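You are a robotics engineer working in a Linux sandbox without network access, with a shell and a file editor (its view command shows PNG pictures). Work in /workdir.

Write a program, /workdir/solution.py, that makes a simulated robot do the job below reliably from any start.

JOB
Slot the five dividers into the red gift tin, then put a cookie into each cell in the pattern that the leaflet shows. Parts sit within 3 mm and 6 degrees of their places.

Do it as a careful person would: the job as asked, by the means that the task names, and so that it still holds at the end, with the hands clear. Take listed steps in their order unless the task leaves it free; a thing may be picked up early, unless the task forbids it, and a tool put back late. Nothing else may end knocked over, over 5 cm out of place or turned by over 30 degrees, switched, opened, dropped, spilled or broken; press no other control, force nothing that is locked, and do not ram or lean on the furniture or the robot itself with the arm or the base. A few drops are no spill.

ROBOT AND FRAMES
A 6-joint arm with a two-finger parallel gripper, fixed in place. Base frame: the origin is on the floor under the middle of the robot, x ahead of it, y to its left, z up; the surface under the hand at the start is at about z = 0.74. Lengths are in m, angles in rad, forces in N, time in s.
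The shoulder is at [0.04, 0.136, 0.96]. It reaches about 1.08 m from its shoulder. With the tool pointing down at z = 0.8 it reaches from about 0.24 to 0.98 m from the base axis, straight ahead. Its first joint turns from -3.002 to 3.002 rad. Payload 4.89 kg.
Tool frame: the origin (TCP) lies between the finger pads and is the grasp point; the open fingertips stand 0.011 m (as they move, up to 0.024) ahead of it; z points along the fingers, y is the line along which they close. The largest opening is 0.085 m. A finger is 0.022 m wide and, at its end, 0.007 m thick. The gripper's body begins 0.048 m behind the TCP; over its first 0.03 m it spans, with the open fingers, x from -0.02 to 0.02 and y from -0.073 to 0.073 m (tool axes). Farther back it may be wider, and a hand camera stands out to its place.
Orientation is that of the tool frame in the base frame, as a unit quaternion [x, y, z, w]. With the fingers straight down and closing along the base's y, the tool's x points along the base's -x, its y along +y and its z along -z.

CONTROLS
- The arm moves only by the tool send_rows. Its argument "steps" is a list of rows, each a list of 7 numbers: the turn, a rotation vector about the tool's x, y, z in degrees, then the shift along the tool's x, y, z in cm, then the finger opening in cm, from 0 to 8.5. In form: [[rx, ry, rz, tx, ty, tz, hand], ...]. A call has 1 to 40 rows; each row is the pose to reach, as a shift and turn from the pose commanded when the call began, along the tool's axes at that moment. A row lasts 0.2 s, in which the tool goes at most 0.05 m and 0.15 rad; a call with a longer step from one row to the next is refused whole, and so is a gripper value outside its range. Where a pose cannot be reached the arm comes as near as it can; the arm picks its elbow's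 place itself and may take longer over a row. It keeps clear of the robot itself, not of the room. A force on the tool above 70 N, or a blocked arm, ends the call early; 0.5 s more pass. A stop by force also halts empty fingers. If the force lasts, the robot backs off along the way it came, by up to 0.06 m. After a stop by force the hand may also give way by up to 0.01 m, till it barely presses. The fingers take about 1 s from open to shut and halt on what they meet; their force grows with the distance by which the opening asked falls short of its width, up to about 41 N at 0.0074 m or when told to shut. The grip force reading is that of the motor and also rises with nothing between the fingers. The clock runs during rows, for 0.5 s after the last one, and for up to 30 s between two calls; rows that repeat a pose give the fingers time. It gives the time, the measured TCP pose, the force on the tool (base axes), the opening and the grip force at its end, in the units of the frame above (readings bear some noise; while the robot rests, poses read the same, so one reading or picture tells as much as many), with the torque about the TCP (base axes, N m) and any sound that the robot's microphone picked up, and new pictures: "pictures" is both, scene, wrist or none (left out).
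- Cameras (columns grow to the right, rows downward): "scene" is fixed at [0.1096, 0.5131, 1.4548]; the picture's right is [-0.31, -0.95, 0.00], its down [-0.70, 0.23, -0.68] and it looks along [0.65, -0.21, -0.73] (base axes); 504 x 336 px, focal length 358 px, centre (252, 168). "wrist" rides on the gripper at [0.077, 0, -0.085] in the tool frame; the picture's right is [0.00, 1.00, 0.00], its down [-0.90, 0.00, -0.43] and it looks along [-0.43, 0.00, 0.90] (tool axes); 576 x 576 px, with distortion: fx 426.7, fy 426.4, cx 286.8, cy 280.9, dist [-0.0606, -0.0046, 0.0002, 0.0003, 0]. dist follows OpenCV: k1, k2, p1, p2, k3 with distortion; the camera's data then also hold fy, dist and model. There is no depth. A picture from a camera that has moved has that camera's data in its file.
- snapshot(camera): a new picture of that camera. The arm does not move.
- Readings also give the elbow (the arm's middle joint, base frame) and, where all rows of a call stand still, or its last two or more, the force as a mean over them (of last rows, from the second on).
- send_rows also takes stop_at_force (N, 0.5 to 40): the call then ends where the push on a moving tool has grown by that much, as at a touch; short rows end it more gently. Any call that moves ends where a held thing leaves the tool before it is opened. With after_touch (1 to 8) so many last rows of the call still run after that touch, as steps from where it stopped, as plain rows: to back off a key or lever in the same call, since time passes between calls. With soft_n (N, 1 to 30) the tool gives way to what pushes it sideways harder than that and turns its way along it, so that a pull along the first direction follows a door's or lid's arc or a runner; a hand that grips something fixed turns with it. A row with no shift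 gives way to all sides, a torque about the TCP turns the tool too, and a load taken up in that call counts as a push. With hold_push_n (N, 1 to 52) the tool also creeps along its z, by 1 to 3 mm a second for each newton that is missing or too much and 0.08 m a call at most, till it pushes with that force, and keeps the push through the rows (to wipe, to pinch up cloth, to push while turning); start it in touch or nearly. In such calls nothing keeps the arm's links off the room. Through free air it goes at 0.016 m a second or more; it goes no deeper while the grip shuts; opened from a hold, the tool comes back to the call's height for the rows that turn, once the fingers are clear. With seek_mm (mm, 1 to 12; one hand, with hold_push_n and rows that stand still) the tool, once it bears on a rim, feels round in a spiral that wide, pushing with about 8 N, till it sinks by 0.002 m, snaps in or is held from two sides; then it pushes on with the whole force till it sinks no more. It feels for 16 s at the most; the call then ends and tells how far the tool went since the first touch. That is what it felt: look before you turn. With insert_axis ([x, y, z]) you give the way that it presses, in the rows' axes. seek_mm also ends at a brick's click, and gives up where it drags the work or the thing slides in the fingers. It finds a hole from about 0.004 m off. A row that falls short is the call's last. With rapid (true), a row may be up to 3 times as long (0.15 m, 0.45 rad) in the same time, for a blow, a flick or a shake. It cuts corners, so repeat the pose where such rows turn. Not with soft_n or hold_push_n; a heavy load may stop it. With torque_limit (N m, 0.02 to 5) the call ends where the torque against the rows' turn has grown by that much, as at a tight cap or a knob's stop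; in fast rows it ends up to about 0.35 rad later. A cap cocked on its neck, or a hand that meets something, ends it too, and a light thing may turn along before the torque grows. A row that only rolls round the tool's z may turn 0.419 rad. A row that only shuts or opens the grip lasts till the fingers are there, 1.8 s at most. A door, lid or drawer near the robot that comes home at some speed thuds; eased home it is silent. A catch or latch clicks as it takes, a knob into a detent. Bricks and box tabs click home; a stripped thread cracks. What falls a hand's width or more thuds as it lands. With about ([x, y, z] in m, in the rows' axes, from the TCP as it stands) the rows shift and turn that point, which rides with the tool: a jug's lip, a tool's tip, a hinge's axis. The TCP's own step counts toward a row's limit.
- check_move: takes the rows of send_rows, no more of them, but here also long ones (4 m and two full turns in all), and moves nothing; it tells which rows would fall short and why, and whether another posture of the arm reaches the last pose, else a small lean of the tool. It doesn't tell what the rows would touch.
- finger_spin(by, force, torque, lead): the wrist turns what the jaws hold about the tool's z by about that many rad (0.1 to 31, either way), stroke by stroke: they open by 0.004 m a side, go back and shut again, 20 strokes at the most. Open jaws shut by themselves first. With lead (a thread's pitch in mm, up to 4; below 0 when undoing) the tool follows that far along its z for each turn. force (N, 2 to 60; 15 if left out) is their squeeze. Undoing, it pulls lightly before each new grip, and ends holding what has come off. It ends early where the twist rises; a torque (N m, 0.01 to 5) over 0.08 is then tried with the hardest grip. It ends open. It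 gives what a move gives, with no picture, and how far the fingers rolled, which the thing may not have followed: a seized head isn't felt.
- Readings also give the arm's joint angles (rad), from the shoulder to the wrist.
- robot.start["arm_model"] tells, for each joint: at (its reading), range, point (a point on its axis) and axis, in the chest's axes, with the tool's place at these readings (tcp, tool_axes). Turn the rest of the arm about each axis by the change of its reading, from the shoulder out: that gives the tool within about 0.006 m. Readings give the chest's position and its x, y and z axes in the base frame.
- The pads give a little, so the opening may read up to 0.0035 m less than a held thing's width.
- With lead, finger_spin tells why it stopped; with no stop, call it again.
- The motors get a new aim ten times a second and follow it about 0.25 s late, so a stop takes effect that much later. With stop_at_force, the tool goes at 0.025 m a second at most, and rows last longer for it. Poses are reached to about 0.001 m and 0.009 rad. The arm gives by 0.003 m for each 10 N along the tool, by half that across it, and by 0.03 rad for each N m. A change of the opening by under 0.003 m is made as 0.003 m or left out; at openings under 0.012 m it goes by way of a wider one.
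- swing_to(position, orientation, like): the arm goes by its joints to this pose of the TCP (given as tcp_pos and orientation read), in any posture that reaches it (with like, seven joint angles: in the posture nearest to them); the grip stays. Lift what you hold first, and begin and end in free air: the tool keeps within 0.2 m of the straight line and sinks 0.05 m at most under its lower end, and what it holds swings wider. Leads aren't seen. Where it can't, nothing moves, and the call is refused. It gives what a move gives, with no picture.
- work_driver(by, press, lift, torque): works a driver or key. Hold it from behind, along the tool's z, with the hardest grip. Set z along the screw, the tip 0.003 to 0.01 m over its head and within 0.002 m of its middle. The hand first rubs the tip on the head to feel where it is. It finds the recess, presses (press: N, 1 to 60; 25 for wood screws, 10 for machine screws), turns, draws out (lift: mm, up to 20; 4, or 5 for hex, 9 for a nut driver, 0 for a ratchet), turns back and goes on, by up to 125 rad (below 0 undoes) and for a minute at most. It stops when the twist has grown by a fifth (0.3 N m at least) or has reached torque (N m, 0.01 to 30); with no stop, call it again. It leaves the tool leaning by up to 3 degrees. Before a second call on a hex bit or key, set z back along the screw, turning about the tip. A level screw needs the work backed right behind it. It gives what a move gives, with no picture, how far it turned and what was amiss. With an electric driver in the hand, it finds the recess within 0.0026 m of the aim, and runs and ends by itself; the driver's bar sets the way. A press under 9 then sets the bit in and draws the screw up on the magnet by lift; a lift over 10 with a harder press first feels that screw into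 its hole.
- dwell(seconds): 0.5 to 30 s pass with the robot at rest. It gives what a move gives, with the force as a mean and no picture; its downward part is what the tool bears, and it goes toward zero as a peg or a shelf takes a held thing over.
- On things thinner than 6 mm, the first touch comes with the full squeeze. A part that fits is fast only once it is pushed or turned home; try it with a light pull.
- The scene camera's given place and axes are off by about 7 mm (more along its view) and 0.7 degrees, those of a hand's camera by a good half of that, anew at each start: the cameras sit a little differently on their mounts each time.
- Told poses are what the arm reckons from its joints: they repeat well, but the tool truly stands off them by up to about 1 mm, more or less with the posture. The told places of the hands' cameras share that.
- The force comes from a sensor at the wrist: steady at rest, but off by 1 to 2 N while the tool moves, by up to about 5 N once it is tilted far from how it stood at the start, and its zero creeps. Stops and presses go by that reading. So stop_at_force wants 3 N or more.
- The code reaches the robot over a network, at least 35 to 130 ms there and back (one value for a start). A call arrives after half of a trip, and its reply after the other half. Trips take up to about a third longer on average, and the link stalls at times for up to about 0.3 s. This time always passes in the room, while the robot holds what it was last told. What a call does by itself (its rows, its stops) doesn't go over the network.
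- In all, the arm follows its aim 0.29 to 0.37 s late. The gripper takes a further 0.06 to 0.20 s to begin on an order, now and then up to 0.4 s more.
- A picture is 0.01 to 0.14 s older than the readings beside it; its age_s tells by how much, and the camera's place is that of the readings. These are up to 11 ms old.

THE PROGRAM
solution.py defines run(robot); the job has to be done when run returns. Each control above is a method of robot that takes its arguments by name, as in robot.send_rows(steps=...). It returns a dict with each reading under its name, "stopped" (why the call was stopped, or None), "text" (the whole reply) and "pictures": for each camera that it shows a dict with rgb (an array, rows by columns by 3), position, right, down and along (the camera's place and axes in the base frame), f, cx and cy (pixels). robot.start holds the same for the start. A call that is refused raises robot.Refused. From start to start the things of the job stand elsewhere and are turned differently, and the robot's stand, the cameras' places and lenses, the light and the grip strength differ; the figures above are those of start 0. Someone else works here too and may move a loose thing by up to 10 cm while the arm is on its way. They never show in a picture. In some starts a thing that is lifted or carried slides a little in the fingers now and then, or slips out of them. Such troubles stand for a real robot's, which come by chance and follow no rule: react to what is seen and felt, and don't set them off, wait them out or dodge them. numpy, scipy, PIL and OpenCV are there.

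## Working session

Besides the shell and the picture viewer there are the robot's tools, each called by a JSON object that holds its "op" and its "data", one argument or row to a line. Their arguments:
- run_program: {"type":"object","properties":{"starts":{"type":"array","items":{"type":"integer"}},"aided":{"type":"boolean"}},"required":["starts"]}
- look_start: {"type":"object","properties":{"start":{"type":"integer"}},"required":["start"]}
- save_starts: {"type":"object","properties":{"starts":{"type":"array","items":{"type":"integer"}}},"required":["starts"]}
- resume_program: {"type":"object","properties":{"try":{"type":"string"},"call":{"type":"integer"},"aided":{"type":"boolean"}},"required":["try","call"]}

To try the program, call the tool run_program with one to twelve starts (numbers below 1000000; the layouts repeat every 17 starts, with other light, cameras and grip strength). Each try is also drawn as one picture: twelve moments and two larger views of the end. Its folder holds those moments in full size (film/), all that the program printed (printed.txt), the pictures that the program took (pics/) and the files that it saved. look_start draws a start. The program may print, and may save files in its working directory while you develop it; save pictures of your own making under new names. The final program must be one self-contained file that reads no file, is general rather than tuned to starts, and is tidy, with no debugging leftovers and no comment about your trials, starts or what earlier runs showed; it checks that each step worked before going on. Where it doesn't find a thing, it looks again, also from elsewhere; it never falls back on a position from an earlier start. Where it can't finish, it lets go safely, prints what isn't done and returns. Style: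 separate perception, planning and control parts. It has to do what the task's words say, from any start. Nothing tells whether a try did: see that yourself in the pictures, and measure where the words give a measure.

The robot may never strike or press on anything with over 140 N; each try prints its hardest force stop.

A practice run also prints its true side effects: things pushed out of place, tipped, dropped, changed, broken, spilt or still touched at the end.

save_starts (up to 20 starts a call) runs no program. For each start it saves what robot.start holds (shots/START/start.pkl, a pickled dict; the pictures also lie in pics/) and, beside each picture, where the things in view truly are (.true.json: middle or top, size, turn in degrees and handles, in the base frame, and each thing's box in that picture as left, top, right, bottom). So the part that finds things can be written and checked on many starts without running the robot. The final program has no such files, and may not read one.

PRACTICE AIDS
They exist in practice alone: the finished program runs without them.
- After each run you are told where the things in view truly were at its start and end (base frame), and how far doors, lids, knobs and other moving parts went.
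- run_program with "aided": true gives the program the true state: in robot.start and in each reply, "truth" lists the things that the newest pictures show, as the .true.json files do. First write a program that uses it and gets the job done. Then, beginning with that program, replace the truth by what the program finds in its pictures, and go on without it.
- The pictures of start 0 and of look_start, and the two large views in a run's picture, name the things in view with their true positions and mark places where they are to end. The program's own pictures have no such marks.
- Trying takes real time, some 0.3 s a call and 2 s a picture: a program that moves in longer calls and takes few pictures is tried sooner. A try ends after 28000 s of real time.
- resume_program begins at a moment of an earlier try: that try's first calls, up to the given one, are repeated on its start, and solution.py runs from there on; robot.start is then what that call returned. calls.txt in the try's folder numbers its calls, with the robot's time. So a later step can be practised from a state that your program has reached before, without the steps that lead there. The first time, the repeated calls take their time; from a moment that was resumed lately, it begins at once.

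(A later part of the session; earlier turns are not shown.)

```bash
cd /workdir && cat src/b_see.py
```

```text
# ======================================================================================
# Perception: cameras
# ======================================================================================

FINGERTIP_ROW = 315      # in a wrist picture, the fingers show below this row
FINGERTIP_DEPTH = 0.125  # their distance from the camera
BLUR = 0.9               # pixels by which gold bleeds into what lies beside it


class Camera:
    """A lens at a place. For the hand's camera, gap is the middle and the width of the room between the fingers."""

    def __init__(self, lens, position, axes, gap=None):
        self.lens, self.position, self.axes, self.gap = lens, position, axes, gap

    @classmethod
    def told(cls, picture):
        axes = np.array([picture[name] for name in ("right", "down", "along")])
        return cls(picture, np.array(picture["position"]), axes)

    def pixels(self, points):
        lens = self.lens
        x, y, z = np.moveaxis((points - self.position) @ self.axes.T, -1, 0)
        x, y = x / np.maximum(z, 1e-3), y / np.maximum(z, 1e-3)
        k1, k2, p1, p2, k3 = lens.get("dist", np.zeros(5))
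        r2 = np.minimum(x * x + y * y, 2.0)
        radial = 1 + r2 * (k1 + r2 * (k2 + r2 * k3))
        x, y = (x * radial + 2 * p1 * x * y + p2 * (r2 + 2 * x * x),
                y * radial + 2 * p2 * x * y + p1 * (r2 + 2 * y * y))
        return np.stack([lens["cx"] + lens["f"] * x, lens["cy"] + lens.get("fy", lens["f"]) * y], -1)

    def shows(self, points, margin=0):
        """Which points lie in the picture, and not behind the fingers."""
        column, row = np.moveaxis(self.pixels(points), -1, 0)
        height, width = self.lens["rgb"].shape[:2]
        inside = (np.minimum(column, width - 1 - column) > margin) & (np.minimum(row, height - 1 - row) > margin)
        if self.gap is None:
            return inside
        middle, width = self.gap
        between = abs((column - self.lens["cx"]) / self.lens["f"] * FINGERTIP_DEPTH - middle) < width / 2 - 0.003
        return inside & ((row < FINGERTIP_ROW - margin) | between)

    def pixel_size(self, points):
        return np.linalg.norm(points - self.position, axis=-1) / self.lens["f"]

    def on_level(self, sights, z):
        """Where lines of sight, given in the camera's axes, meet the level z."""
        rays = sights @ self.axes
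        return self.position + rays * (z - self.position[2]) / rays[..., 2:]

    def behind(self, points, z):
        """Where the lines of sight through these points meet the level z."""
        return self.on_level((points - self.position) @ self.axes.T, z)

    def slant(self, point):
        """How far the line of sight to a point runs on, level, for each metre that it falls."""
        return at_height(point - self.position, 0) / (self.position[2] - point[2])


class View:
    """A picture, with layers that bring out gold and red."""

    def __init__(self, camera):
        self.camera = camera
        self.rgb = camera.lens["rgb"].astype(np.float32)
        red, green, blue = cv2.split(cv2.GaussianBlur(self.rgb, (0, 0), 0.6))
        light = (red + green + blue) / 3 + 15
        self.gold = (green - blue) / light
        self.gold_on_wood = 2 * np.maximum((2 * green - red - blue) / light, -0.05)
        self.warm = np.minimum((red - blue) / light, 0.8)
        self.middle = camera.on_level(UP, TABLE_Z)

    def sample(self, layer, points):
        """The layer's values at rows and columns of points; NaN outside the picture."""
        where = np.clip(self.camera.pixels(points), -1e4, 1e4).astype(np.float32)
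        return cv2.remap(layer, where, None, cv2.INTER_LINEAR, borderValue=(np.nan,) * 4)

    def slope(self, layer, points, ways, reach, step=0.0001):
        """The layer's rise per millimetre at shifts of each point along its way, and those shifts."""
        shifts = np.arange(-round(reach / step), round(reach / step) + 1) * step
        profile = self.sample(layer, points[:, None] + shifts[:, None] * ways[..., None, :])
        return gaussian_filter1d(profile, 0.0008 / step, axis=1, order=1) * 0.001 / step, shifts


class HandCamera:
    """The camera on the gripper. How it truly sits on its mount is found from pictures of the tin."""

    def __init__(self, start):
        told = Camera.told(start["pictures"]["wrist"])
        tool = Rotation.from_quat(start["orientation"]).as_matrix()
        self.lens = told.lens
        self.mount = tool.T @ (told.position - start["tcp_pos"])
        self.mount_axes = told.axes @ tool
        self.error = np.zeros(6)

    def at(self, p, R, gap, lens=None):
        mount = self.mount + self.error[:3]
        return Camera(lens or self.lens, p + R @ mount, turn(self.error[3:]) @ self.mount_axes @ R.T, (-mount[1], gap))

    def of(self, reply, gap):
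        picture = reply["pictures"]["wrist"]
        tool = Camera.told(picture).axes.T @ self.mount_axes
        return self.at(np.array(reply["tcp_pos"]), tool, gap, picture)

    def calibrate(self, replies, tin):
        """Fit the mount and the tin to pictures from several sides. None if they don't agree."""
        views = [View(self.of(reply, reply["opening"])) for reply in replies]
        for reach, scale in ((0.012, 2.0), (0.005, 0.7), (0.002, 0.3)):
            seen = []
            for reply, view in zip(replies, views):
                view.camera = self.of(reply, reply["opening"])
                marks, sides, sought = rim_marks(view, tin, reach)
                seen.append(((marks - view.camera.position) @ view.camera.axes.T, sides, sought))

            def misses(x):
                self.error = x[:6]
                return [1000 * rim_misses(tin.moved(*x[6:]), self.of(reply, 0).on_level(sights, RIM_Z), sides)
                        for reply, (sights, sides, _) in zip(replies, seen)]

            x = least_squares(lambda x: np.concatenate([*misses(x), 600 * x[:6]]), np.r_[self.error, 0, 0, 0],
                              loss="soft_l1", f_scale=scale, x_scale=0.001).x
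            left = misses(x)
            tin = tin.moved(*x[6:])
        if all(np.sum(abs(miss) < 0.8) > 0.6 * sought for miss, (*_, sought) in zip(left, seen)):
            return tin
        self.error = np.zeros(6)
        return None


# ======================================================================================
# Perception: the tin, the rack and the dividers
# ======================================================================================

def match_shape(view, shape, z, period, around, half):
    """The place on the level z where a warm-coloured shape fits best; None if it fits nowhere."""
    step, size = max(0.002, half / 150), 0.15
    grid = Place(at_height(view.middle if around is None else around, z), 0.0).grid(half, step)
    plane, shown = view.sample(view.warm, grid), view.camera.shows(grid, 1)
    if not shown.any():
        return None
    plane = np.where(shown, plane, np.median(plane[shown]))
    best, place = 0.63, None
    for angle in np.arange(0, period, 10 * step):
        local = Place(np.zeros(3), -angle).grid(size, step)
        drawn = shape(local[..., 0], local[..., 1]).astype(np.float32)
        used = np.isfinite(drawn).astype(np.float32)
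        drawn = np.nan_to_num(drawn - np.nanmean(drawn))
        mean, square = (cv2.filter2D(plane ** power, -1, used / used.sum()) for power in (1, 2))
        spread = np.sqrt((np.maximum(square - mean ** 2, 0) + 0.06 ** 2) * used.sum())
        score = cv2.filter2D(plane, -1, drawn / np.linalg.norm(drawn)) / spread
        if score.max() > best:
            best, place = score.max(), Place(grid[np.unravel_index(score.argmax(), score.shape)], angle)
    return place


def find_tin(view, around=None, half=0.6):
    def shape(u, v):
        out = np.maximum(abs(u) - RIM[0], abs(v) - RIM[1])
        return np.where((out > -0.005) & (out < 0.012), out < 0.003, np.nan)

    return match_shape(view, shape, RIM_Z, np.pi, around, half)


def find_rack(view, around=None, half=0.6):
    """The middle of the full rack, with the long divider toward +u."""
    def shape(u, v):
        block = np.maximum(abs(u) - 2.3 * RACK_PITCH, abs(v) - 0.034)
        bar = np.maximum(abs(u - 2 * RACK_PITCH) - 0.004, abs(v) - LONG / 2)
        return np.where((block < 0.025) | (bar < 0.012), np.minimum(block, bar) < 0, np.nan)

    return match_shape(view, shape, RACK_Z - 0.015, 2 * np.pi, around, half)


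def stripe_marks(view, layer, points, outward, half_width, reach):
    """The middles of a stripe in this layer near the points, and for which of them it was sought and found."""
    half_width = half_width + BLUR * view.camera.pixel_size(points)[:, None]
    outer, shifts = view.slope(layer, points + half_width * outward, outward, reach)
    inner, _ = view.slope(layer, points - half_width * outward, outward, reach)
    sought = np.isfinite(outer + inner).all(1) & view.camera.shows(points)
    match = np.nan_to_num(np.minimum(inner.clip(0), -outer) - outer)
    return points + shifts[match.argmax(1), None] * outward, sought, sought & (match.max(1) > 0.12)


def rim_points(tin):
    """Points along the straight parts of the rim, and the side, 0 to 3, that each lies on."""
    points, sides = [], []
    for side in range(4):
        along = np.arange(0.01 - RIM[1 - side % 2], RIM[1 - side % 2] - 0.009, 0.002)
        points.append(tin.moved(0, 0, side * np.pi / 2).at(RIM[side % 2], along))
        sides += [side] * len(along)
    return np.vstack(points), np.array(sides)


def rim_marks(view, tin, reach):
    """Points on the rim's bead near where it is expected, their sides, and how many were sought."""
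    points, sides = rim_points(tin)
    outward = ring([1.0], 4)[sides, 0] @ turn(-tin.angle * UP)
    sight = points - view.camera.position
    half_width = BEAD * np.hypot(1, (sight * outward).sum(1) / sight[:, 2])
    marks, sought, found = stripe_marks(view, view.gold, points, outward, half_width[:, None], reach)
    return marks[found], sides[found], sought.sum()


def rim_misses(tin, marks, sides):
    u, v = tin.local(marks)
    return np.choose(sides, [u - RIM[0], v - RIM[1], -u - RIM[0], -v - RIM[1]])


def fixes_tin(sides, least=1.0):
    """Whether marks on these sides tell the tin's place both along and across it."""
    return np.sum(sides % 2 == 0) >= 12 * least and np.sum(sides % 2 == 1) >= 30 * least


def fit_tin(view, guess):
    """The tin near the guess, and whether the picture fixes it fully; None if the rim isn't there."""
    tin = guess
    for reach, scale in ((0.006, 1.0), (0.002, 0.3)):
        marks, sides, sought = rim_marks(view, tin, reach)
        x = least_squares(lambda x: np.r_[1000 * rim_misses(guess.moved(*x), marks, sides), x * (150, 150, 30)],
                          np.zeros(3), loss="soft_l1", f_scale=scale, x_scale=0.001).x
        tin = guess.moved(*x)
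    good = abs(rim_misses(tin, marks, sides)) < 0.0008
    if good.sum() < 0.5 * sought:
        return None, False
    return tin, fixes_tin(sides[good])


def fit_top_edge(view, guess, length):
    """The line of an upright divider's top edge near the guess; None if it isn't there."""
    edge = guess
    for reach, scale in ((0.009, 1.0), (0.002, 0.3)):
        points = edge.at(np.arange(0.006 - length / 2, length / 2 - 0.005, 0.001))
        across = unit(edge.angle + np.pi / 2)
        marks, sought, found = stripe_marks(view, view.gold_on_wood, points, across, DIVIDER_THICKNESS / 2, reach)
        if found.sum() < 15:
            return None
        u, v = edge.local(marks[found])
        fit = least_squares(lambda x: 1000 * (v - x[0] - x[1] * u), [np.median(v), 0.0],
                            loss="cauchy", f_scale=scale, x_scale=(0.001, 0.02))
        edge = edge.moved(0, *fit.x)
    return edge if np.sum(abs(fit.fun) < 0.7) > 0.4 * sought.sum() else None


def divider_ends(camera, edge, length):
    """The two points, level with the top edge, behind which the divider's outline ends."""
    corners = [edge.at(sign * u) - depth * UP for sign in (-1, 1) for u, depth in (
        (length / 2 - CHAMFER, 0), (length / 2, CHAMFER), (length / 2, DIVIDER_HEIGHT - CHAMFER))]
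    u, _ = edge.local(camera.behind(np.array(corners), edge.p[2]))
    return edge.at(np.array([u.min(), u.max()]))


def fit_divider(view, guess, length):
    """The middle of the top edge of a divider that stands free, and its direction; or None."""
    edge = fit_top_edge(view, guess, length)
    if edge is None:
        return None
    ends = divider_ends(view.camera, edge, length)
    slope, shifts = view.slope(view.gold, ends, unit(edge.angle), 0.012)
    fall = np.nan_to_num(slope * [[1], [-1]]).clip(0)
    both = gaussian_filter1d(fall, 8, axis=1).prod(0)
    near = abs(shifts - shifts[both.argmax()]) < 0.002
    if both.max() == 0 or (fall * near).max(1).min() < 0.03:
        return None
    return edge.moved(shifts[(fall * near).argmax(1)].mean(), 0, 0)


# ======================================================================================
# Perception: a divider that has fallen
# ======================================================================================

class LooseGold:
    """What a picture says for and against there being gold at a point, apart from that of known things."""
    STEP = 0.0007

    def __init__(self, view, around, golden, plain):
        self.camera = view.camera
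        grid = Place(at_height(around, TABLE_Z), 0.0).grid(0.22, self.STEP)
        self.corner = grid[0, 0]
        gold = np.clip((0.36 - abs(view.sample(view.gold + view.gold_on_wood, grid) - 0.91)) / 0.15, -1, 1)
        known, other = (np.max([block.met_at(self.camera.position, grid, margin) for block in blocks], 0)
                        for blocks, margin in ((golden, 0.001), (plain, 0.0)))
        gold = np.where(known > other, np.minimum(gold, 0.1), gold)
        self.plane = np.float32(np.dstack([np.nan_to_num(gold) * self.camera.shows(grid), np.maximum(known, other)]))

    def at(self, points):
        """From -1 to 1, for rows and columns of points; 0 for those that are hidden."""
        where = (self.camera.behind(points, TABLE_Z) - self.corner)[..., :2] / self.STEP
        gold, cover = cv2.split(cv2.remap(self.plane, np.float32(where.clip(-1e4, 1e4)), None, cv2.INTER_LINEAR))
        return gold * (points[..., 2] > cover - 0.001)


def plate_scores(golds, half, middles, axes):
    """For each of these poses of a plate, how much of its outline is filled with loose gold, in units of its face."""
    u, w = (np.linspace(1 / count - 1, 1 - 1 / count, count) for count in (26, 10))
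    sides = {1: np.array(list(product(u, [1], w))), 2: np.array(list(product(u, (-0.6, 0, 0.6), [1])))}
    score = -np.mean((middles[:, None] + sides[1] * half @ axes.transpose(0, 2, 1))[..., 2] < TABLE_Z - 0.001, 1)
    for gold, (axis, spots) in product(golds, sides.items()):
        sight = np.einsum("ni,nij->nj", gold.camera.position - middles, axes)
        points = middles[:, None] + (np.sign(sight)[:, None] * spots * half) @ axes.transpose(0, 2, 1)
        size = abs(sight[:, axis]) / np.linalg.norm(sight, axis=1) * half[1] / half[axis]
        score += size * gold.at(points).mean(1) / len(golds)
    return score


def fit_plate(golds, half, around):
    """The plate of this size that the pictures agree on best, found by breeding poses; None if there is none."""
    random = np.random.default_rng(0)
    spots = Block(at_height(around, TABLE_Z + 0.06), np.eye(3), np.array([0.12, 0.12, 0.058])).points(0.005)
    votes = np.array([gold.at(spots.reshape(25, -1, 3)).ravel() for gold in golds])
    spots = spots[(votes.min(0) > -0.5) & (votes.sum(0) > 1.5)]
    if len(spots) == 0:
        return None
    middles, axes = random.choice(spots, 4000), Rotation.random(4000, random_state=0).as_matrix()
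    for spread in np.geomspace(1.0, 0.02, 40):
        scores = plate_scores(golds, half, middles, axes)
        best = np.tile(np.argsort(-scores)[:int(10 + 60 * spread)], 40)[:400]
        steps = spread * random.normal(size=(400, 6)) * random.random((400, 1))
        steps[0] = 0
        middles, axes = middles[best] + 0.02 * steps[:, :3], axes[best] @ turn(steps[:, 3:] * (0.7, 0.35, 0.35))
    return Block(middles[0], axes[0], half), scores.max()


def find_divider(views, divider, around, golden, plain):
    """The divider, however it rests on the table or the known blocks near this point; None if it isn't seen."""
    golds = [LooseGold(view, around, golden, plain) for view in views]
    half = np.array([divider.length, DIVIDER_THICKNESS, DIVIDER_HEIGHT]) / 2
    plate, score = fit_plate(golds, half, around) or (None, 0)
    if score < 0.05:
        return None
    points = plate.points(0.005)
    if min(points[:, 2].min() - TABLE_Z, *(block.distance(points).min() for block in golden + plain)) > 0.006:
        return None
    along, through, up = plate.R.T
    if abs(along[2]) < 0.04 and abs(up[2]) < 0.15:
        plate = replace(plate, R=turn(np.cross(through, np.sign(through[2]) * UP)) @ plate.R)

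    def notched(plate):
        """How plainly the notches show if the plate lies this way up."""
        lines = np.array([[(notch + shift, 0, divider.notched * depth) for notch in divider.notches
                           for depth in np.linspace(0.002, 0.013, 8)] for shift in np.linspace(-0.006, 0.006, 13)])
        gold = sum(gold.at(plate.p + lines @ plate.R.T).mean(1) for gold in golds) / len(golds)
        return np.minimum(gold[:3].mean(), gold[-3:].mean()) - gold[3:-3].min() + 0.1 * plate.R[2, 2]

    return max(plate, plate.turned([np.pi, 0, 0]), key=notched)


# ======================================================================================
# Perception: the cookies and the leaflet
# ======================================================================================

@dataclass(frozen=True, eq=False)
class Cookie:
    kind: Kind
    p: np.ndarray


def tint(rgb, ground):
    """A colour against its ground: brightness, redness and yellowness, as logarithms."""
    red, green, blue = np.moveaxis(np.log((rgb + 10) / (ground + 10)), -1, 0)
    return np.stack([(red + green) / 2, red - green, green - blue], -1)


def nearest_kind(colour, known, spread):
    """The kind whose known tint is nearest to the colour, None if none is near; and how far off it is."""
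    misses = [np.linalg.norm((colour - getattr(kind, known)) / spread) for kind in KINDS]
    return KINDS[np.argmin(misses)] if min(misses) < 2 else None, min(misses)


def outline(camera, centre, height, radii, count):
    """Level rings round a cookie, stretched as its outline is by a slanting view."""
    slant = camera.slant(centre)
    stretch = np.eye(3) + 0.5 * (height / 2 / COOKIE_RADIUS) ** 2 * np.outer(slant, slant)
    return centre + ring(radii, count) @ stretch


def round_spots(view, around, half, least):
    """Places where edges run round a circle of a cookie's size, the best first."""
    step = 0.001 if half < 0.3 else 0.002
    grid = Place(at_height(around, FLOOR_Z + 0.009), 0.0).grid(half, step)
    plane = cv2.GaussianBlur(np.log(view.sample(view.rgb, grid) + 10), (0, 0), 0.001 / step)
    dv, du = (np.nan_to_num(slope) for slope in np.gradient(plane, axis=(0, 1)))
    score = np.zeros(grid.shape[:2], np.float32)
    for x, y, _ in ring([1.0], 24)[:, 0].astype(np.float32):
        edge = np.linalg.norm(x * du + y * dv, axis=2) - 1.5 * np.linalg.norm(x * dv - y * du, axis=2)
        edge = cv2.dilate(np.clip(edge / 0.04, 0, 1), np.ones((3, 3), np.uint8))
        shift = np.c_[np.eye(2), -np.array([x, y]) * COOKIE_RADIUS / step]
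        score += cv2.warpAffine(edge, shift, edge.shape[::-1]) / 24
    score = cv2.GaussianBlur(score, (0, 0), 1) * view.camera.shows(grid)
    while score.max() > least:
        row, column = np.unravel_index(score.argmax(), score.shape)
        yield grid[row, column]
        cv2.circle(score, (int(column), int(row)), int(0.025 / step), 0, -1)


def fit_cookie(view, spot, kind):
    """The cookie whose outline is centred near the line of sight through the spot; or None."""
    centre = spot + (spot[2] - FLOOR_Z - kind.waist) * (view.camera.slant(spot) - UP)
    radii, rays = np.arange(0.010, 0.019, 0.0002), ring([1.0], 48)[:, 0, :2]
    for width in (0.003, 0.002):
        profile = np.log(view.sample(view.rgb, outline(view.camera, centre, kind.height, radii, 48)) + 10)
        edge = np.nan_to_num(np.linalg.norm(gaussian_filter1d(profile, 2, axis=1, order=1), axis=2))
        found = radii[(edge * np.exp(-0.5 * ((radii - COOKIE_RADIUS) / width) ** 2)).argmax(1)]
        fit = least_squares(lambda x: 1000 * (found - COOKIE_RADIUS) - rays @ x[:2] - x[2], np.zeros(3),
                            loss="cauchy", f_scale=0.7)
        centre = centre + at_height(fit.x / 1000, 0)
    return Cookie(kind, at_height(centre, FLOOR_Z)) if np.mean(abs(fit.fun) < 1.5) > 0.7 else None


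def cookie_at(view, spot, uneven=0.45):
    """The cookie that lies in the open at this spot, on the tray or the table; or None."""
    body, ground = (outline(view.camera, spot, 0.02, radii, 24) for radii in ([0.008, 0.010, 0.012], [0.019, 0.021]))
    shown = view.camera.shows(ground, 1)
    if shown.mean() < 0.6 or not view.camera.shows(body, 1).all():
        return None
    body, ground = view.sample(view.rgb, body).reshape(-1, 3), view.sample(view.rgb, ground)[shown]
    grey = np.median(ground, 0)
    colourful = np.linalg.norm(tint(ground, grey.mean())[:, 1:] - (0.0, 0.05), axis=1)
    if np.percentile(colourful, 70) > 0.3 or np.percentile(abs(tint(ground, grey)[:, 0]), 70) > uneven:
        return None
    colour = tint(np.median(body, 0), grey)
    kind, _ = nearest_kind(colour, "real", (0.35, 0.12, 0.22))
    return fit_cookie(view, spot, kind) if kind and colour @ kind.real > 0.3 * np.dot(kind.real, kind.real) else None


def find_cookies(view, around=None, half=0.6, least=0.88, uneven=0.45):
    spots = round_spots(view, view.middle if around is None else around, half, least)
    return [cookie for spot in spots for cookie in [cookie_at(view, spot, uneven)] if cookie]


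def lies_still(view, cookie):
    """Whether the picture shows this cookie where it was."""
    seen = cookie_at(view, cookie.p + cookie.kind.waist * UP)
    return seen is not None and seen.kind is cookie.kind and apart(seen.p, cookie.p) < 0.005


def find_tray(view):
    """The middle of the group of cookies; None if there is no such group."""
    cookies = find_cookies(view, least=0.95, uneven=0.15)
    groups = [[other for other in cookies if apart(other.p, cookie.p) < 0.15] for cookie in cookies]
    group = max(groups, key=lambda group: (len({cookie.kind for cookie in group}), len(group)), default=[])
    return np.mean([cookie.p for cookie in group], 0) if len({cookie.kind for cookie in group}) > 2 else None


def cookie_in_cell(view, cell, kind):
    """The cookie of this kind in the cell at this place, found by its mark; None if there is none."""
    mark, step = kind.mark, 0.0004
    grid = Place(cell.p + mark.height * UP, cell.angle).grid(0.028, step)
    plane = tint(view.sample(view.rgb, grid), 0.0) @ mark.contrast
    unhidden = np.abs(cell.local(view.camera.behind(grid, GRID_Z))).max(0) < CELL_HALF - 0.0005
    shown = np.float32(unhidden & view.camera.shows(grid, 1))
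    plane = np.float32(np.nan_to_num(plane) * shown)

    def mean(area):
        return cv2.filter2D(plane, -1, np.float32(area)) / np.maximum(cv2.filter2D(shown, -1, np.float32(area)), 1)

    score = np.zeros_like(plane)
    for angle in np.radians(np.arange(0, 360, 15 if len(mark.spine) > 1 else 360)):
        local = Place(np.zeros(3), angle).grid(0.018, step)[..., None, :2]
        outside = np.linalg.norm(local - mark.spine, axis=-1).min(-1) - mark.radius
        score = np.maximum(score, mean(abs(outside + 0.002) < 0.002) - mean(abs(outside - 0.0015) < 0.0015))
    score *= np.abs(cell.local(grid)).max(0) < 0.008
    best = np.unravel_index(score.argmax(), score.shape)
    return Cookie(kind, at_height(grid[best], FLOOR_Z)) if score[best] > 0.42 else None


@dataclass(frozen=True, eq=False)
class Leaflet:
    pattern: tuple       # the kind of cookie for each of CELLS
    place: Place         # of its picture "from above": u runs to the reader's right, v away from the reader


def dark_panels(view):
    """The corners of dark four-sided patches on a bright ground, clockwise from the start of a long side."""
    blue = cv2.GaussianBlur(view.rgb[..., 2], (0, 0), 0.6)
    for width, level in product((31, 91), (0.85, 0.75, 0.65, 0.55)):
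        paper = cv2.morphologyEx(blue, cv2.MORPH_CLOSE, np.ones((width, width), np.uint8))
        for patch in cv2.findContours(np.uint8(blue < level * paper), cv2.RETR_LIST, cv2.CHAIN_APPROX_SIMPLE)[0]:
            hull = cv2.convexHull(patch)
            if cv2.contourArea(patch) < max(250, 0.8 * cv2.contourArea(hull)):
                continue
            corners = np.float32(cv2.approxPolyDP(hull, 0.04 * cv2.arcLength(hull, True), True)[:, 0])
            if len(corners) == 4:
                corners = corners if cv2.contourArea(corners, True) > 0 else corners[::-1]
                sides = np.linalg.norm(np.roll(corners, -1, 0) - corners, axis=1)
                yield np.roll(corners, int(sides[1::2].sum() > sides[::2].sum()), 0)


def read_panel(view, corners):
    """The kinds of cookie in a picture of the tin from above, and how badly their colours fit."""
    drawing = cv2.getPerspectiveTransform(np.float32([[-1, 1], [1, 1], [1, -1], [-1, -1]] * np.array(RIM)), corners)

    def colours(points):
        return cv2.remap(view.rgb, cv2.perspectiveTransform(np.float32(points), drawing), None, cv2.INTER_LINEAR)

    paper = np.median(colours([list(product(np.linspace(-0.11, 0.11, 11), (-0.06, 0.06)))])[0], 0)
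    cells = colours(np.array(CELLS)[:, None] + ring([0.006, 0.009, 0.012], 12).reshape(-1, 3)[:, :2]).mean(1)
    pattern, misses = zip(*(nearest_kind(colour, "printed", (0.2, 0.09, 0.13)) for colour in tint(cells, paper)))
    return pattern, sum(misses) if all(pattern.count(kind) == 2 for kind in KINDS) else np.inf


def find_leaflet(view):
    """The pattern that the leaflet shows, and where it stands; None if it can't be read."""
    readings = [(*read_panel(view, corners), corners) for corners in dark_panels(view)]
    pattern, miss, corners = min(readings, key=lambda reading: reading[1], default=(None, np.inf, None))
    if miss > len(CELLS):
        return None
    lens = view.camera.lens
    a, b, c, d = view.camera.on_level(np.c_[(corners - (lens["cx"], lens["cy"])) / lens["f"], np.ones(4)], PANEL_Z)
    middle, right = (a + b + c + d) / 4, b + c - a - d
    right *= np.sign(np.cross(right, middle)[2])
    return Leaflet(pattern, Place(middle, np.arctan2(right[1], right[0])))
```

```bash
cd /workdir && cat src/c_plan.py
```

```text
# ======================================================================================
# Planning
# ======================================================================================

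OPEN, FINGER_HALF_WIDTH = 0.085, 0.011
DIVIDER_OPEN, DIVIDER_FREE = 0.020, 0.014
COOKIE_OPEN, COOKIE_SHUT, COOKIE_FREE = 0.042, 0.027, 0.036   # shut just enough: cookies are brittle
LOW_SIDE = 0.004                 # leaning fingers meet a cookie this far toward their lower corner
TRAVEL_Z = TABLE_Z + 0.10        # the TCP's least height on its way from one thing to another
LEANS = np.radians([0, 5, -5, 9, -9, 14, -14, 20, -20, 26, -26, 32])
HEADINGS = np.radians(np.arange(0, 360, 15))
QUARTERS = np.radians([0, 90, 180, 270])
# Outer points of the camera, the gripper's body and the wrist, in the tool's axes.
HAND = np.array([(0.10, 0.03, -0.085), (0.10, -0.03, -0.085),
                 *product((-0.03, 0.03), (-0.075, 0.075), [-0.05]),
                 *product((-0.06, 0.06), (-0.06, 0.06), [-0.2])])


class Space:
    """Where the tool may go: within the arm's reach, and clear of the leaflet."""

    def __init__(self, start):
        model = start["arm_model"]
        point, axis = np.array(model["point"]), np.array(model["axis"])
        self.shoulder = at_height(point[0], 0.0) + start["chest position"]
        self.side = (point[5] - point[0]) @ axis[1]
        self.wrist = abs((point[6] - point[5]) @ axis[5])
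        self.hand = (model["tcp"] - point[5]) @ axis[6]
        links = [point[3] - point[1], point[4] - point[3]]
        self.length = sum(np.linalg.norm(np.cross(link, axis[1])) for link in links)
        self.roll_limit = model["range"][6][1]
        self.leaflet = None
        self.travel_z = TRAVEL_Z

    def azimuth(self, pose):
        """The direction of the arm's plane at this pose."""
        x, y, _ = pose.p - self.hand * pose.R[:, 2] - self.shoulder
        return np.arctan2(y, x) - np.arcsin(min(1.0, self.side / np.hypot(x, y)))

    def roll(self, pose):
        """The heading from the arm's plane, 0 to 2 pi: the last joint can't pass these ends."""
        return (pose.heading - self.azimuth(pose)) % (2 * np.pi)

    def swing(self, a, b):
        """The change of heading from a to b, the way round that the last joint allows."""
        return self.roll(b) - self.roll(a) + self.azimuth(b) - self.azimuth(a)

    def spare(self, pose):
        """How much farther the arm could stretch, and how much farther its last joint could turn."""
        x, _, z = pose.R.T
        normal = unit(self.azimuth(pose) + np.pi / 2)
        outward = np.cross(z, normal)
        outward /= np.linalg.norm(outward)
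        forearm_end = pose.p - self.hand * z - self.wrist * outward - self.side * normal
        return (self.length - np.linalg.norm(forearm_end - self.shoulder),
                self.roll_limit - np.arccos(np.clip(-x @ outward, -1, 1)))

    def clearance(self, pose):
        """The distance from the hand to the leaflet's sheet, which leans away from the reader."""
        if self.leaflet is None:
            return np.inf
        points = pose.p + HAND @ pose.R.T
        u, v = self.leaflet.local(points)
        before = (points[:, 2] - PANEL_Z) * np.sin(LEAFLET_LEAN) - v * np.cos(LEAFLET_LEAN)
        beside = np.maximum(LEAFLET_SPAN[0] - u, u - LEAFLET_SPAN[1])
        return np.hypot(before.clip(0), beside.clip(0)).min()

    def allows(self, *poses, margin=0.008):
        return all(stretch > margin and twist > 15 * margin and self.clearance(pose) > 0.025 + margin
                   for pose in poses for stretch, twist in [self.spare(pose)])

    def line(self, a, b, step):
        """Poses from a to b, at most a step and a row's turn apart."""
        swing, lean, cant = self.swing(a, b), b.lean - a.lean, b.cant - a.cant
        count = np.ceil(max(np.linalg.norm(b.p - a.p) / step, np.hypot(abs(swing) + abs(cant), lean) / 0.13, 1))
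        return [Pose(a.p + t * (b.p - a.p), a.heading + t * swing, a.lean + t * lean, a.cant + t * cant)
                for t in np.arange(1, count + 1) / count]

    def drawn_in(self, pose):
        """The pose, drawn toward the robot as far as its reach and the leaflet require."""
        for _ in range(60):
            if self.spare(pose)[0] > 0.003 and self.clearance(pose) > 0.025:
                break
            pose = pose.shifted(0.003 * inward(pose.p))
        return pose

    def over(self, pose):
        return pose if pose.p[2] > self.travel_z - 0.002 else pose.raised(self.travel_z - pose.p[2])

    def route(self, *poses):
        """Poses within reach that lead from the first of these through the others."""
        return [self.drawn_in(pose) for a, b in zip(poses, poses[1:]) if a is not b for pose in self.line(a, b, 0.033)]


@dataclass(frozen=True)
class Hold:
    """How the fingers hold a part: their lean, and where their tips are from the part's own point."""
    lean: float
    along: float
    above: float
    tips: float          # how far the tips stand ahead of the TCP

    def pose(self, point, heading):
        above = self.above + FINGER_HALF_WIDTH * abs(np.sin(self.lean))
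        pose = Pose(point + self.along * unit(heading) + above * UP, heading, self.lean)
        return pose.shifted(-self.tips * pose.R[:, 2])

    def on(self, edge, heading):
        """The pose on a divider with this top edge, the way round that is nearest to the heading."""
        return self.pose(edge.p, heading + wrap(edge.angle - heading, np.pi))

    def over(self, cell, heading):
        """The pose with a cookie over this cell and the fingertips just above the dividers.

        Leaning fingers aim a little short, since they push a cookie on better than they draw it back."""
        return self.pose(at_height(cell.p, GRID_Z - 0.001) - 0.002 * self.lean * unit(heading), heading)


def slot_of(divider, rack):
    """Where the divider's top edge is in the rack."""
    return Place(at_height(rack.at(divider.in_rack), RACK_Z), rack.angle + np.pi / 2)


def seat_of(divider, tin):
    """Where the divider's top edge belongs."""
    return Place(at_height(tin.at(divider.in_tin), GRID_Z), tin.angle + divider.turn)


def cell_of(index, tin):
    return Place(at_height(tin.at(*CELLS[index]), FLOOR_Z), tin.angle)


def sheet_of(leaflet):
    """The leaflet's sheet with a little room round it, from the place of its picture."""
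    axes = turn(leaflet.angle * UP) @ turn([-LEAFLET_LEAN, 0, 0])
    half = np.array([np.ptp(LEAFLET_SPAN) / 2, 0.015, 0.15])
    return Block(leaflet.at(np.mean(LEAFLET_SPAN)) + 0.09 * axes[:, 2], axes, half)


def surroundings(tin, rack, cookies, moving, left):
    """The blocks that may look golden and the plain ones, while one of the dividers left is on its way."""
    rim = Place(at_height(tin.p, RIM_Z + BEAD), tin.angle)
    walls = [Block.under(rim.moved(0, 0, side * np.pi / 2).moved(RIM[side % 2] - BEAD, 0, 0),
                         2 * BEAD, RIM[1 - side % 2] + BEAD, rim.p[2] - TABLE_Z) for side in range(4)]
    dividers = [Block.of(divider, slot_of(divider, rack) if divider in left else seat_of(divider, tin))
                for divider in DIVIDERS if divider is not moving]
    floor = Block.under(Place(at_height(tin.p, FLOOR_Z), tin.angle), *RIM, FLOOR_Z - TABLE_Z)
    cookies = [Block.under(Place(cookie.p + height * UP, 0.0), COOKIE_RADIUS, COOKIE_RADIUS, height)
               for cookie in cookies for height in [cookie.kind.height]]
    stand = Block.under(Place(at_height(rack.p, TABLE_Z + RACK[2]), rack.angle), *RACK)
    return walls + dividers + cookies, [floor, stand]


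UPRIGHT, ON_END, FLAT, LAID_DOWN = range(4)


def stages_to(slot, divider):
    """The ways of leaving a fallen divider at the rack, the last stage first.

    Held by its faces, it goes upright into its slot. Held by its edges, it is stood on its end there, so that its
    faces are free; if need be, it is first put flat on the rack. One that is upside down is laid down there."""
    aside, top = slot.moved(0, 0.006 if divider.length == SHORT else 0.0, 0), TABLE_Z + RACK[2] + 0.005
    stages = {UPRIGHT: (slot, (0, 0, 0), SLOT_Z), ON_END: (slot, (0, 90, 0), SLOT_Z),
              FLAT: (aside, (90, 0, 0), top), LAID_DOWN: (aside, (145, 0, 0), top)}
    return {stage: [Block.of(divider, place.moved(0, 0, way)).turned(side * np.radians(degrees)).resting_on(z)
                    for way, side in product((0, np.pi), (-1, 1))] for stage, (place, degrees, z) in stages.items()}


def stood_in(slot, plate):
    """The divider as it stands in this slot, whichever way up; None if it isn't about there."""
    upright = turn(slot.angle * UP)
    square = np.round(upright.T @ plate.R)
    stood = replace(plate, p=slot.at(slot.local(plate.p)[0]), R=upright @ square).resting_on(SLOT_Z)
    near = np.linalg.norm(stood.p - plate.p) < 0.004 + 0.2 * (stood.p[2] - SLOT_Z) and apart(stood.p, slot.p) < 0.03
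    return stood if near and square[1, 1] and np.linalg.norm(stood.R - plate.R) < 0.25 else None


@dataclass(frozen=True, eq=False)
class Pinch:
    """A grip on a divider that lies anyhow, by its faces or by its long edges: the tool in the divider's axes."""
    p: np.ndarray
    R: np.ndarray
    width: float
    depth: float         # how far the fingertips reach over it

    @property
    def opening(self):
        return max(DIVIDER_OPEN, self.width + 0.010)

    @classmethod
    def all_on(cls, divider):
        along, through, up = np.eye(3)
        places = [sign * u for sign in (-1, 1) for u in (0.01, 0.03, 0.05, 0.08) if u < divider.length / 2]
        slants = np.radians(np.arange(-45, 46, 15))
        for closing, width, deeper, size, tips, depths in (
                (through, DIVIDER_THICKNESS, up, DIVIDER_HEIGHT, 0.024, (0.014, 0.008)),
                (up, DIVIDER_HEIGHT, through, DIVIDER_THICKNESS, 0.022, (0.008, 0.0025))):
            for u, depth, slant, side, way in product(places, depths, slants, (-1, 1), (-1, 1)):
                y, z = way * closing, side * deeper * np.cos(slant) + along * np.sin(slant)
                x = np.cross(y, z)
                corner = u * along + side * (depth - size / 2) * deeper
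                middle = corner - FINGER_HALF_WIDTH * np.sign(side * x @ deeper) * x
                yield cls(middle - tips * z, np.column_stack([x, y, z]), width, depth)

    def on(self, plate):
        return Pose.of(plate.p + plate.R @ self.p, plate.R @ self.R)

    def clears_table(self, pose):
        tips = pose.p[2] + 0.022 * pose.R[2, 2] - abs(pose.R[2, :2]) @ (FINGER_HALF_WIDTH, self.opening / 2 + 0.007)
        return tips > TABLE_Z and (pose.p + HAND @ pose.R.T)[:, 2].min() > TABLE_Z + 0.03

    def clears(self, pose, points, held):
        """Whether the hand is clear of these points, and all but its fingers clear of the held points too."""
        gap = self.opening / 2
        fingers = [((-0.011, 0.0, -0.02), (0.011, gap + 0.007, 0.023)),
                   ((-0.007, 0.0, -0.02), (0.007, gap + 0.013, 0.017))]
        body = [((-0.02, 0.0, -0.08), (0.02, gap + 0.04, -0.02)), ((0.0, 0.0, -0.12), (0.10, 0.03, -0.06))]
        for boxes, things in ((body, held), (fingers + body, points)):
            local = (things - pose.p) @ pose.R
            local[:, 1] = abs(local[:, 1])
            if any(np.maximum(low - local, local - high).max(1).min() < 0.0005 for low, high in boxes):
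                return False
        return True


class Planner:
    """Chooses poses to look from, to grip and to let go."""

    def __init__(self, space, camera):
        self.space, self.camera = space, camera

    def strain(self, pose):
        """A cost for leaning, for coming near the leaflet and for turning the last joint far."""
        return (4 * abs(pose.lean) + 10 * max(0.0, 0.07 - self.space.clearance(pose))
                + 0.05 * abs(self.space.roll(pose) - np.pi))

    def look_down(self, target, distance, heading, lean=0.0, keep=0.2, sights=(5, 13, 21), slant=0.0, serves=None):
        """A pose, close to the heading, whose camera sees the target from overhead or at this slant."""
        options = []
        for turned, leaned, sight in product(np.radians(np.arange(-180, 180, 20)), LEANS, np.radians(sights)):
            pose = Pose(target, heading + turned, leaned)
            pose = pose.shifted(-pose.R @ (self.camera.mount + distance * np.array([-np.sin(sight), 0, np.cos(sight)])))
            pose = pose.raised(max(0.0, self.space.travel_z - 0.01 - pose.p[2]))
            useless = serves is not None and not serves(self.camera.at(pose.p, pose.R, OPEN))
            cost = abs(sight - leaned - slant) + keep * abs(turned) + 0.5 * abs(leaned - lean) + useless
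            options.append((cost, pose))
        for _, pose in sorted(options, key=lambda option: option[0]):
            if self.space.allows(pose):
                return pose
        raise Setback("there is no place to look from")

    def poses_round(self, target, farther=0.0, slant=0.0):
        """Poses that see the target from several sides and distances, and in several parts of the picture."""
        outward = self.space.azimuth(Pose(target, 0.0))
        return [self.look_down(Place(target, outward + roll).at(0, aside), distance + farther, outward + roll,
                               keep=1.5, sights=(18, 26, 34), slant=slant)
                for roll, distance, aside in ((5.3, 0.22, 0.05), (4.2, 0.18, -0.04), (3.1, 0.28, 0.0),
                                              (2.1, 0.18, 0.04), (1.0, 0.22, -0.05))]

    def vantage(self, near, gap, serves):
        """The pose nearest to this one, turned alike, whose camera serves the purpose."""
        shifts = np.array(list(product(np.arange(-6, 5) * 0.02, np.arange(-3, 4) * 0.02, np.arange(8) * 0.02)))
        for u, v, up in shifts[np.argsort(np.linalg.norm(shifts * (1, 1.5, 1), axis=1))]:
            pose = near.shifted(u * unit(near.heading) + v * unit(near.heading + np.pi / 2) + up * UP)
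            if serves(self.camera.at(pose.p, pose.R, gap)) and self.space.allows(pose):
                return pose
        raise Setback("there is no place to look from")

    @staticmethod
    def shows_rim(tin):
        """A test of whether a camera sees enough of the rim to measure the tin."""
        points, sides = rim_points(tin)
        return lambda camera: fixes_tin(sides[camera.shows(points, 30)], 1.6)

    def look_at_tin(self, near, tin):
        return self.vantage(near, 0.0, self.shows_rim(tin))

    def look_at_cell(self, near, tin, target, distance):
        return self.look_down(target, distance, near.heading, near.lean, serves=self.shows_rim(tin))

    def look_at_divider(self, near, gap, edge, length):
        ends = edge.at(np.array([-1, 1]) * (length / 2 + 0.014))
        return self.vantage(near, gap, lambda camera: camera.shows(ends, 5).all())

    def seatings(self, divider, tin):
        """The holds and poses that put a divider in its seat. A short one is held beside the crossing."""
        seat, offsets = seat_of(divider, tin), (0.0,) if divider.length == LONG else (-0.02, 0.02)
        holds = [Hold(lean, along, -0.014, 0.024) for lean, along in product(LEANS, offsets)]
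        puts = [(hold, hold.pose(seat.p, seat.angle + way)) for hold, way in product(holds, (0, np.pi))]
        return [(hold, put) for hold, put in puts if self.space.allows(put, put.raised(0.06))]

    def reaches(self, dividers, tin):
        """Whether the seats of these dividers are within reach, with a little to spare."""
        farther = Place(tin.p - 0.003 * inward(tin.p), tin.angle)
        return all(self.seatings(divider, farther) for divider in dividers)

    def move_divider(self, divider, edge, tin):
        """The hold, and the poses in the rack and in the tin."""
        options = []
        for (hold, put), way in product(self.seatings(divider, tin), (0, np.pi)):
            take = hold.pose(edge.p, edge.angle + way)
            if self.space.allows(take, take.raised(0.06)):
                cost = self.strain(take) + self.strain(put) + 0.1 * abs(self.space.swing(take, put)) + 10 * hold.along
                options.append((cost, hold, take, put))
        if not options:
            raise Setback(f"the {divider.name} can't be brought to its place")
        return min(options, key=lambda option: option[0])[1:]

    def pinches_on(self, plate, pinches, points):
        """Those of the pinches for which there is reach and room, on a divider that lies like this."""
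        held = plate.points(0.005)
        poses = {pinch: pinch.on(plate).raised(0.0015) for pinch in pinches if plate.R[2] @ pinch.R[:, 2] < -0.55}
        return {pinch for pinch, pose in poses.items() if pinch.clears_table(pose)
                and self.space.allows(pose, pose.backed(0.05), pose.raised(0.04)) and pinch.clears(pose, points, held)}

    def regrip(self, divider, plate, slot, blocks, tried):
        """A pinch on a loose divider, and how to leave it a stage nearer to standing in its slot; or None."""
        pinches, points = list(Pinch.all_on(divider)), np.vstack([block.points(0.003) for block in blocks])
        here, onward, options = self.pinches_on(plate, pinches, points), set(pinches), []
        for stage, targets in stages_to(slot, divider).items():
            grips = [(target, self.pinches_on(target, pinches, points)) for target in targets]
            grips = [(target, there) for target, there in grips if there & onward or stage == LAID_DOWN]
            onward = set().union(*(there for _, there in grips))
            for (target, there), pinch in product(grips, pinches):
                if pinch in here and pinch in there:
                    take, put = pinch.on(plate), pinch.on(target)
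                    again = sum(np.linalg.norm(take.p - pose.p) < 0.01 for pose in tried)
                    unsure = stage == ON_END and pinch.width > DIVIDER_THICKNESS and abs(plate.R[2, 1]) < 0.999
                    awkward = take.R[2, 2] + put.R[2, 2] + 10 * abs(pinch.p[0]) - 50 * pinch.depth
                    options.append((4 * stage + 6 * unsure + 3 * again + awkward, (pinch, target)))
        return min(options, key=lambda option: option[0], default=(0, None))[1]

    @staticmethod
    def way_out(plate, blocks):
        """The short shift that takes a divider farthest from what stands round it."""
        points, higher = plate.points(0.005), [block for block in blocks if block.p[2] + block.half[2] > plate.p[2]]
        return max(ring([0.02], 16)[:, 0], key=lambda shift: min(
            (block.distance(points + shift).min() for block in higher), default=0))

    def finger_room(self, cookie, heading, others, tin):
        """How far the open fingers round this cookie stay from other cookies and from the tin."""
        along, across = np.array([[-0.012], [0.0], [0.012]]), np.array([-0.034, -0.021, 0.021, 0.034])
        fingers = Place(cookie.p, heading).at(along, across)
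        u, v = tin.local(fingers)
        return min([np.maximum(abs(u) - RIM[0], abs(v) - RIM[1]).min() - BEAD] + [
            np.linalg.norm(fingers - other.p, axis=-1).min() - COOKIE_RADIUS for other in others])

    def move_cookie(self, cookie, others, index, tin, tried):
        """The hold, and the poses at the cookie and over its cell. Poses that were tried in vain are avoided."""
        points, _ = rim_points(tin)
        take_costs = [100 * max(0.0, 0.008 - self.finger_room(cookie, heading, others, tin)) + sum(
            2 * np.cos(heading - pose.heading) ** 2 for pose in tried if apart(pose.p, cookie.p) < 0.02)
            for heading in HEADINGS]
        options = []
        for lean in LEANS:
            if options and min(option[0] for option in options) < 8 * abs(lean):
                break
            hold = Hold(lean, LOW_SIDE * np.sign(lean), 0.003, 0.022)
            takes = [(cost + self.strain(take), take) for heading, cost in zip(HEADINGS, take_costs)
                     for take in [hold.pose(cookie.p, heading)] if self.space.allows(take, take.raised(0.07))]
            for heading in tin.angle + QUARTERS:
                put = hold.over(cell_of(index, tin), heading)
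                if self.space.allows(put, put.raised(0.04)):
                    rim_in_view = self.camera.at(put.p, put.R, 0.0).shows(points).sum()
                    cost = self.strain(put) + 0.4 * max(0.0, 1 - rim_in_view / 70)
                    options += [(cost + more + 0.1 * abs(self.space.swing(take, put)), hold, take, put)
                                for more, take in takes]
        if not options:
            raise Setback(f"the {cookie.kind.name} can't be brought to its cell")
        return min(options, key=lambda option: option[0])[1:]

    def touch(self, top, near):
        """The pose at which the shut fingers touch a thing at this place, square to its direction."""
        poses = [Hold(lean, LOW_SIDE * np.sign(lean), 0.0, 0.024).pose(top.p, heading)
                 for lean, heading in product(LEANS, top.angle + QUARTERS)]
        poses = [pose for pose in poses if self.space.allows(pose, pose.raised(0.02), margin=0.004)]
        if not poses:
            raise Setback("a part can't be reached where it lies")
        return min(poses, key=lambda pose: self.strain(pose) + 0.1 * abs(self.space.swing(near, pose)))
```

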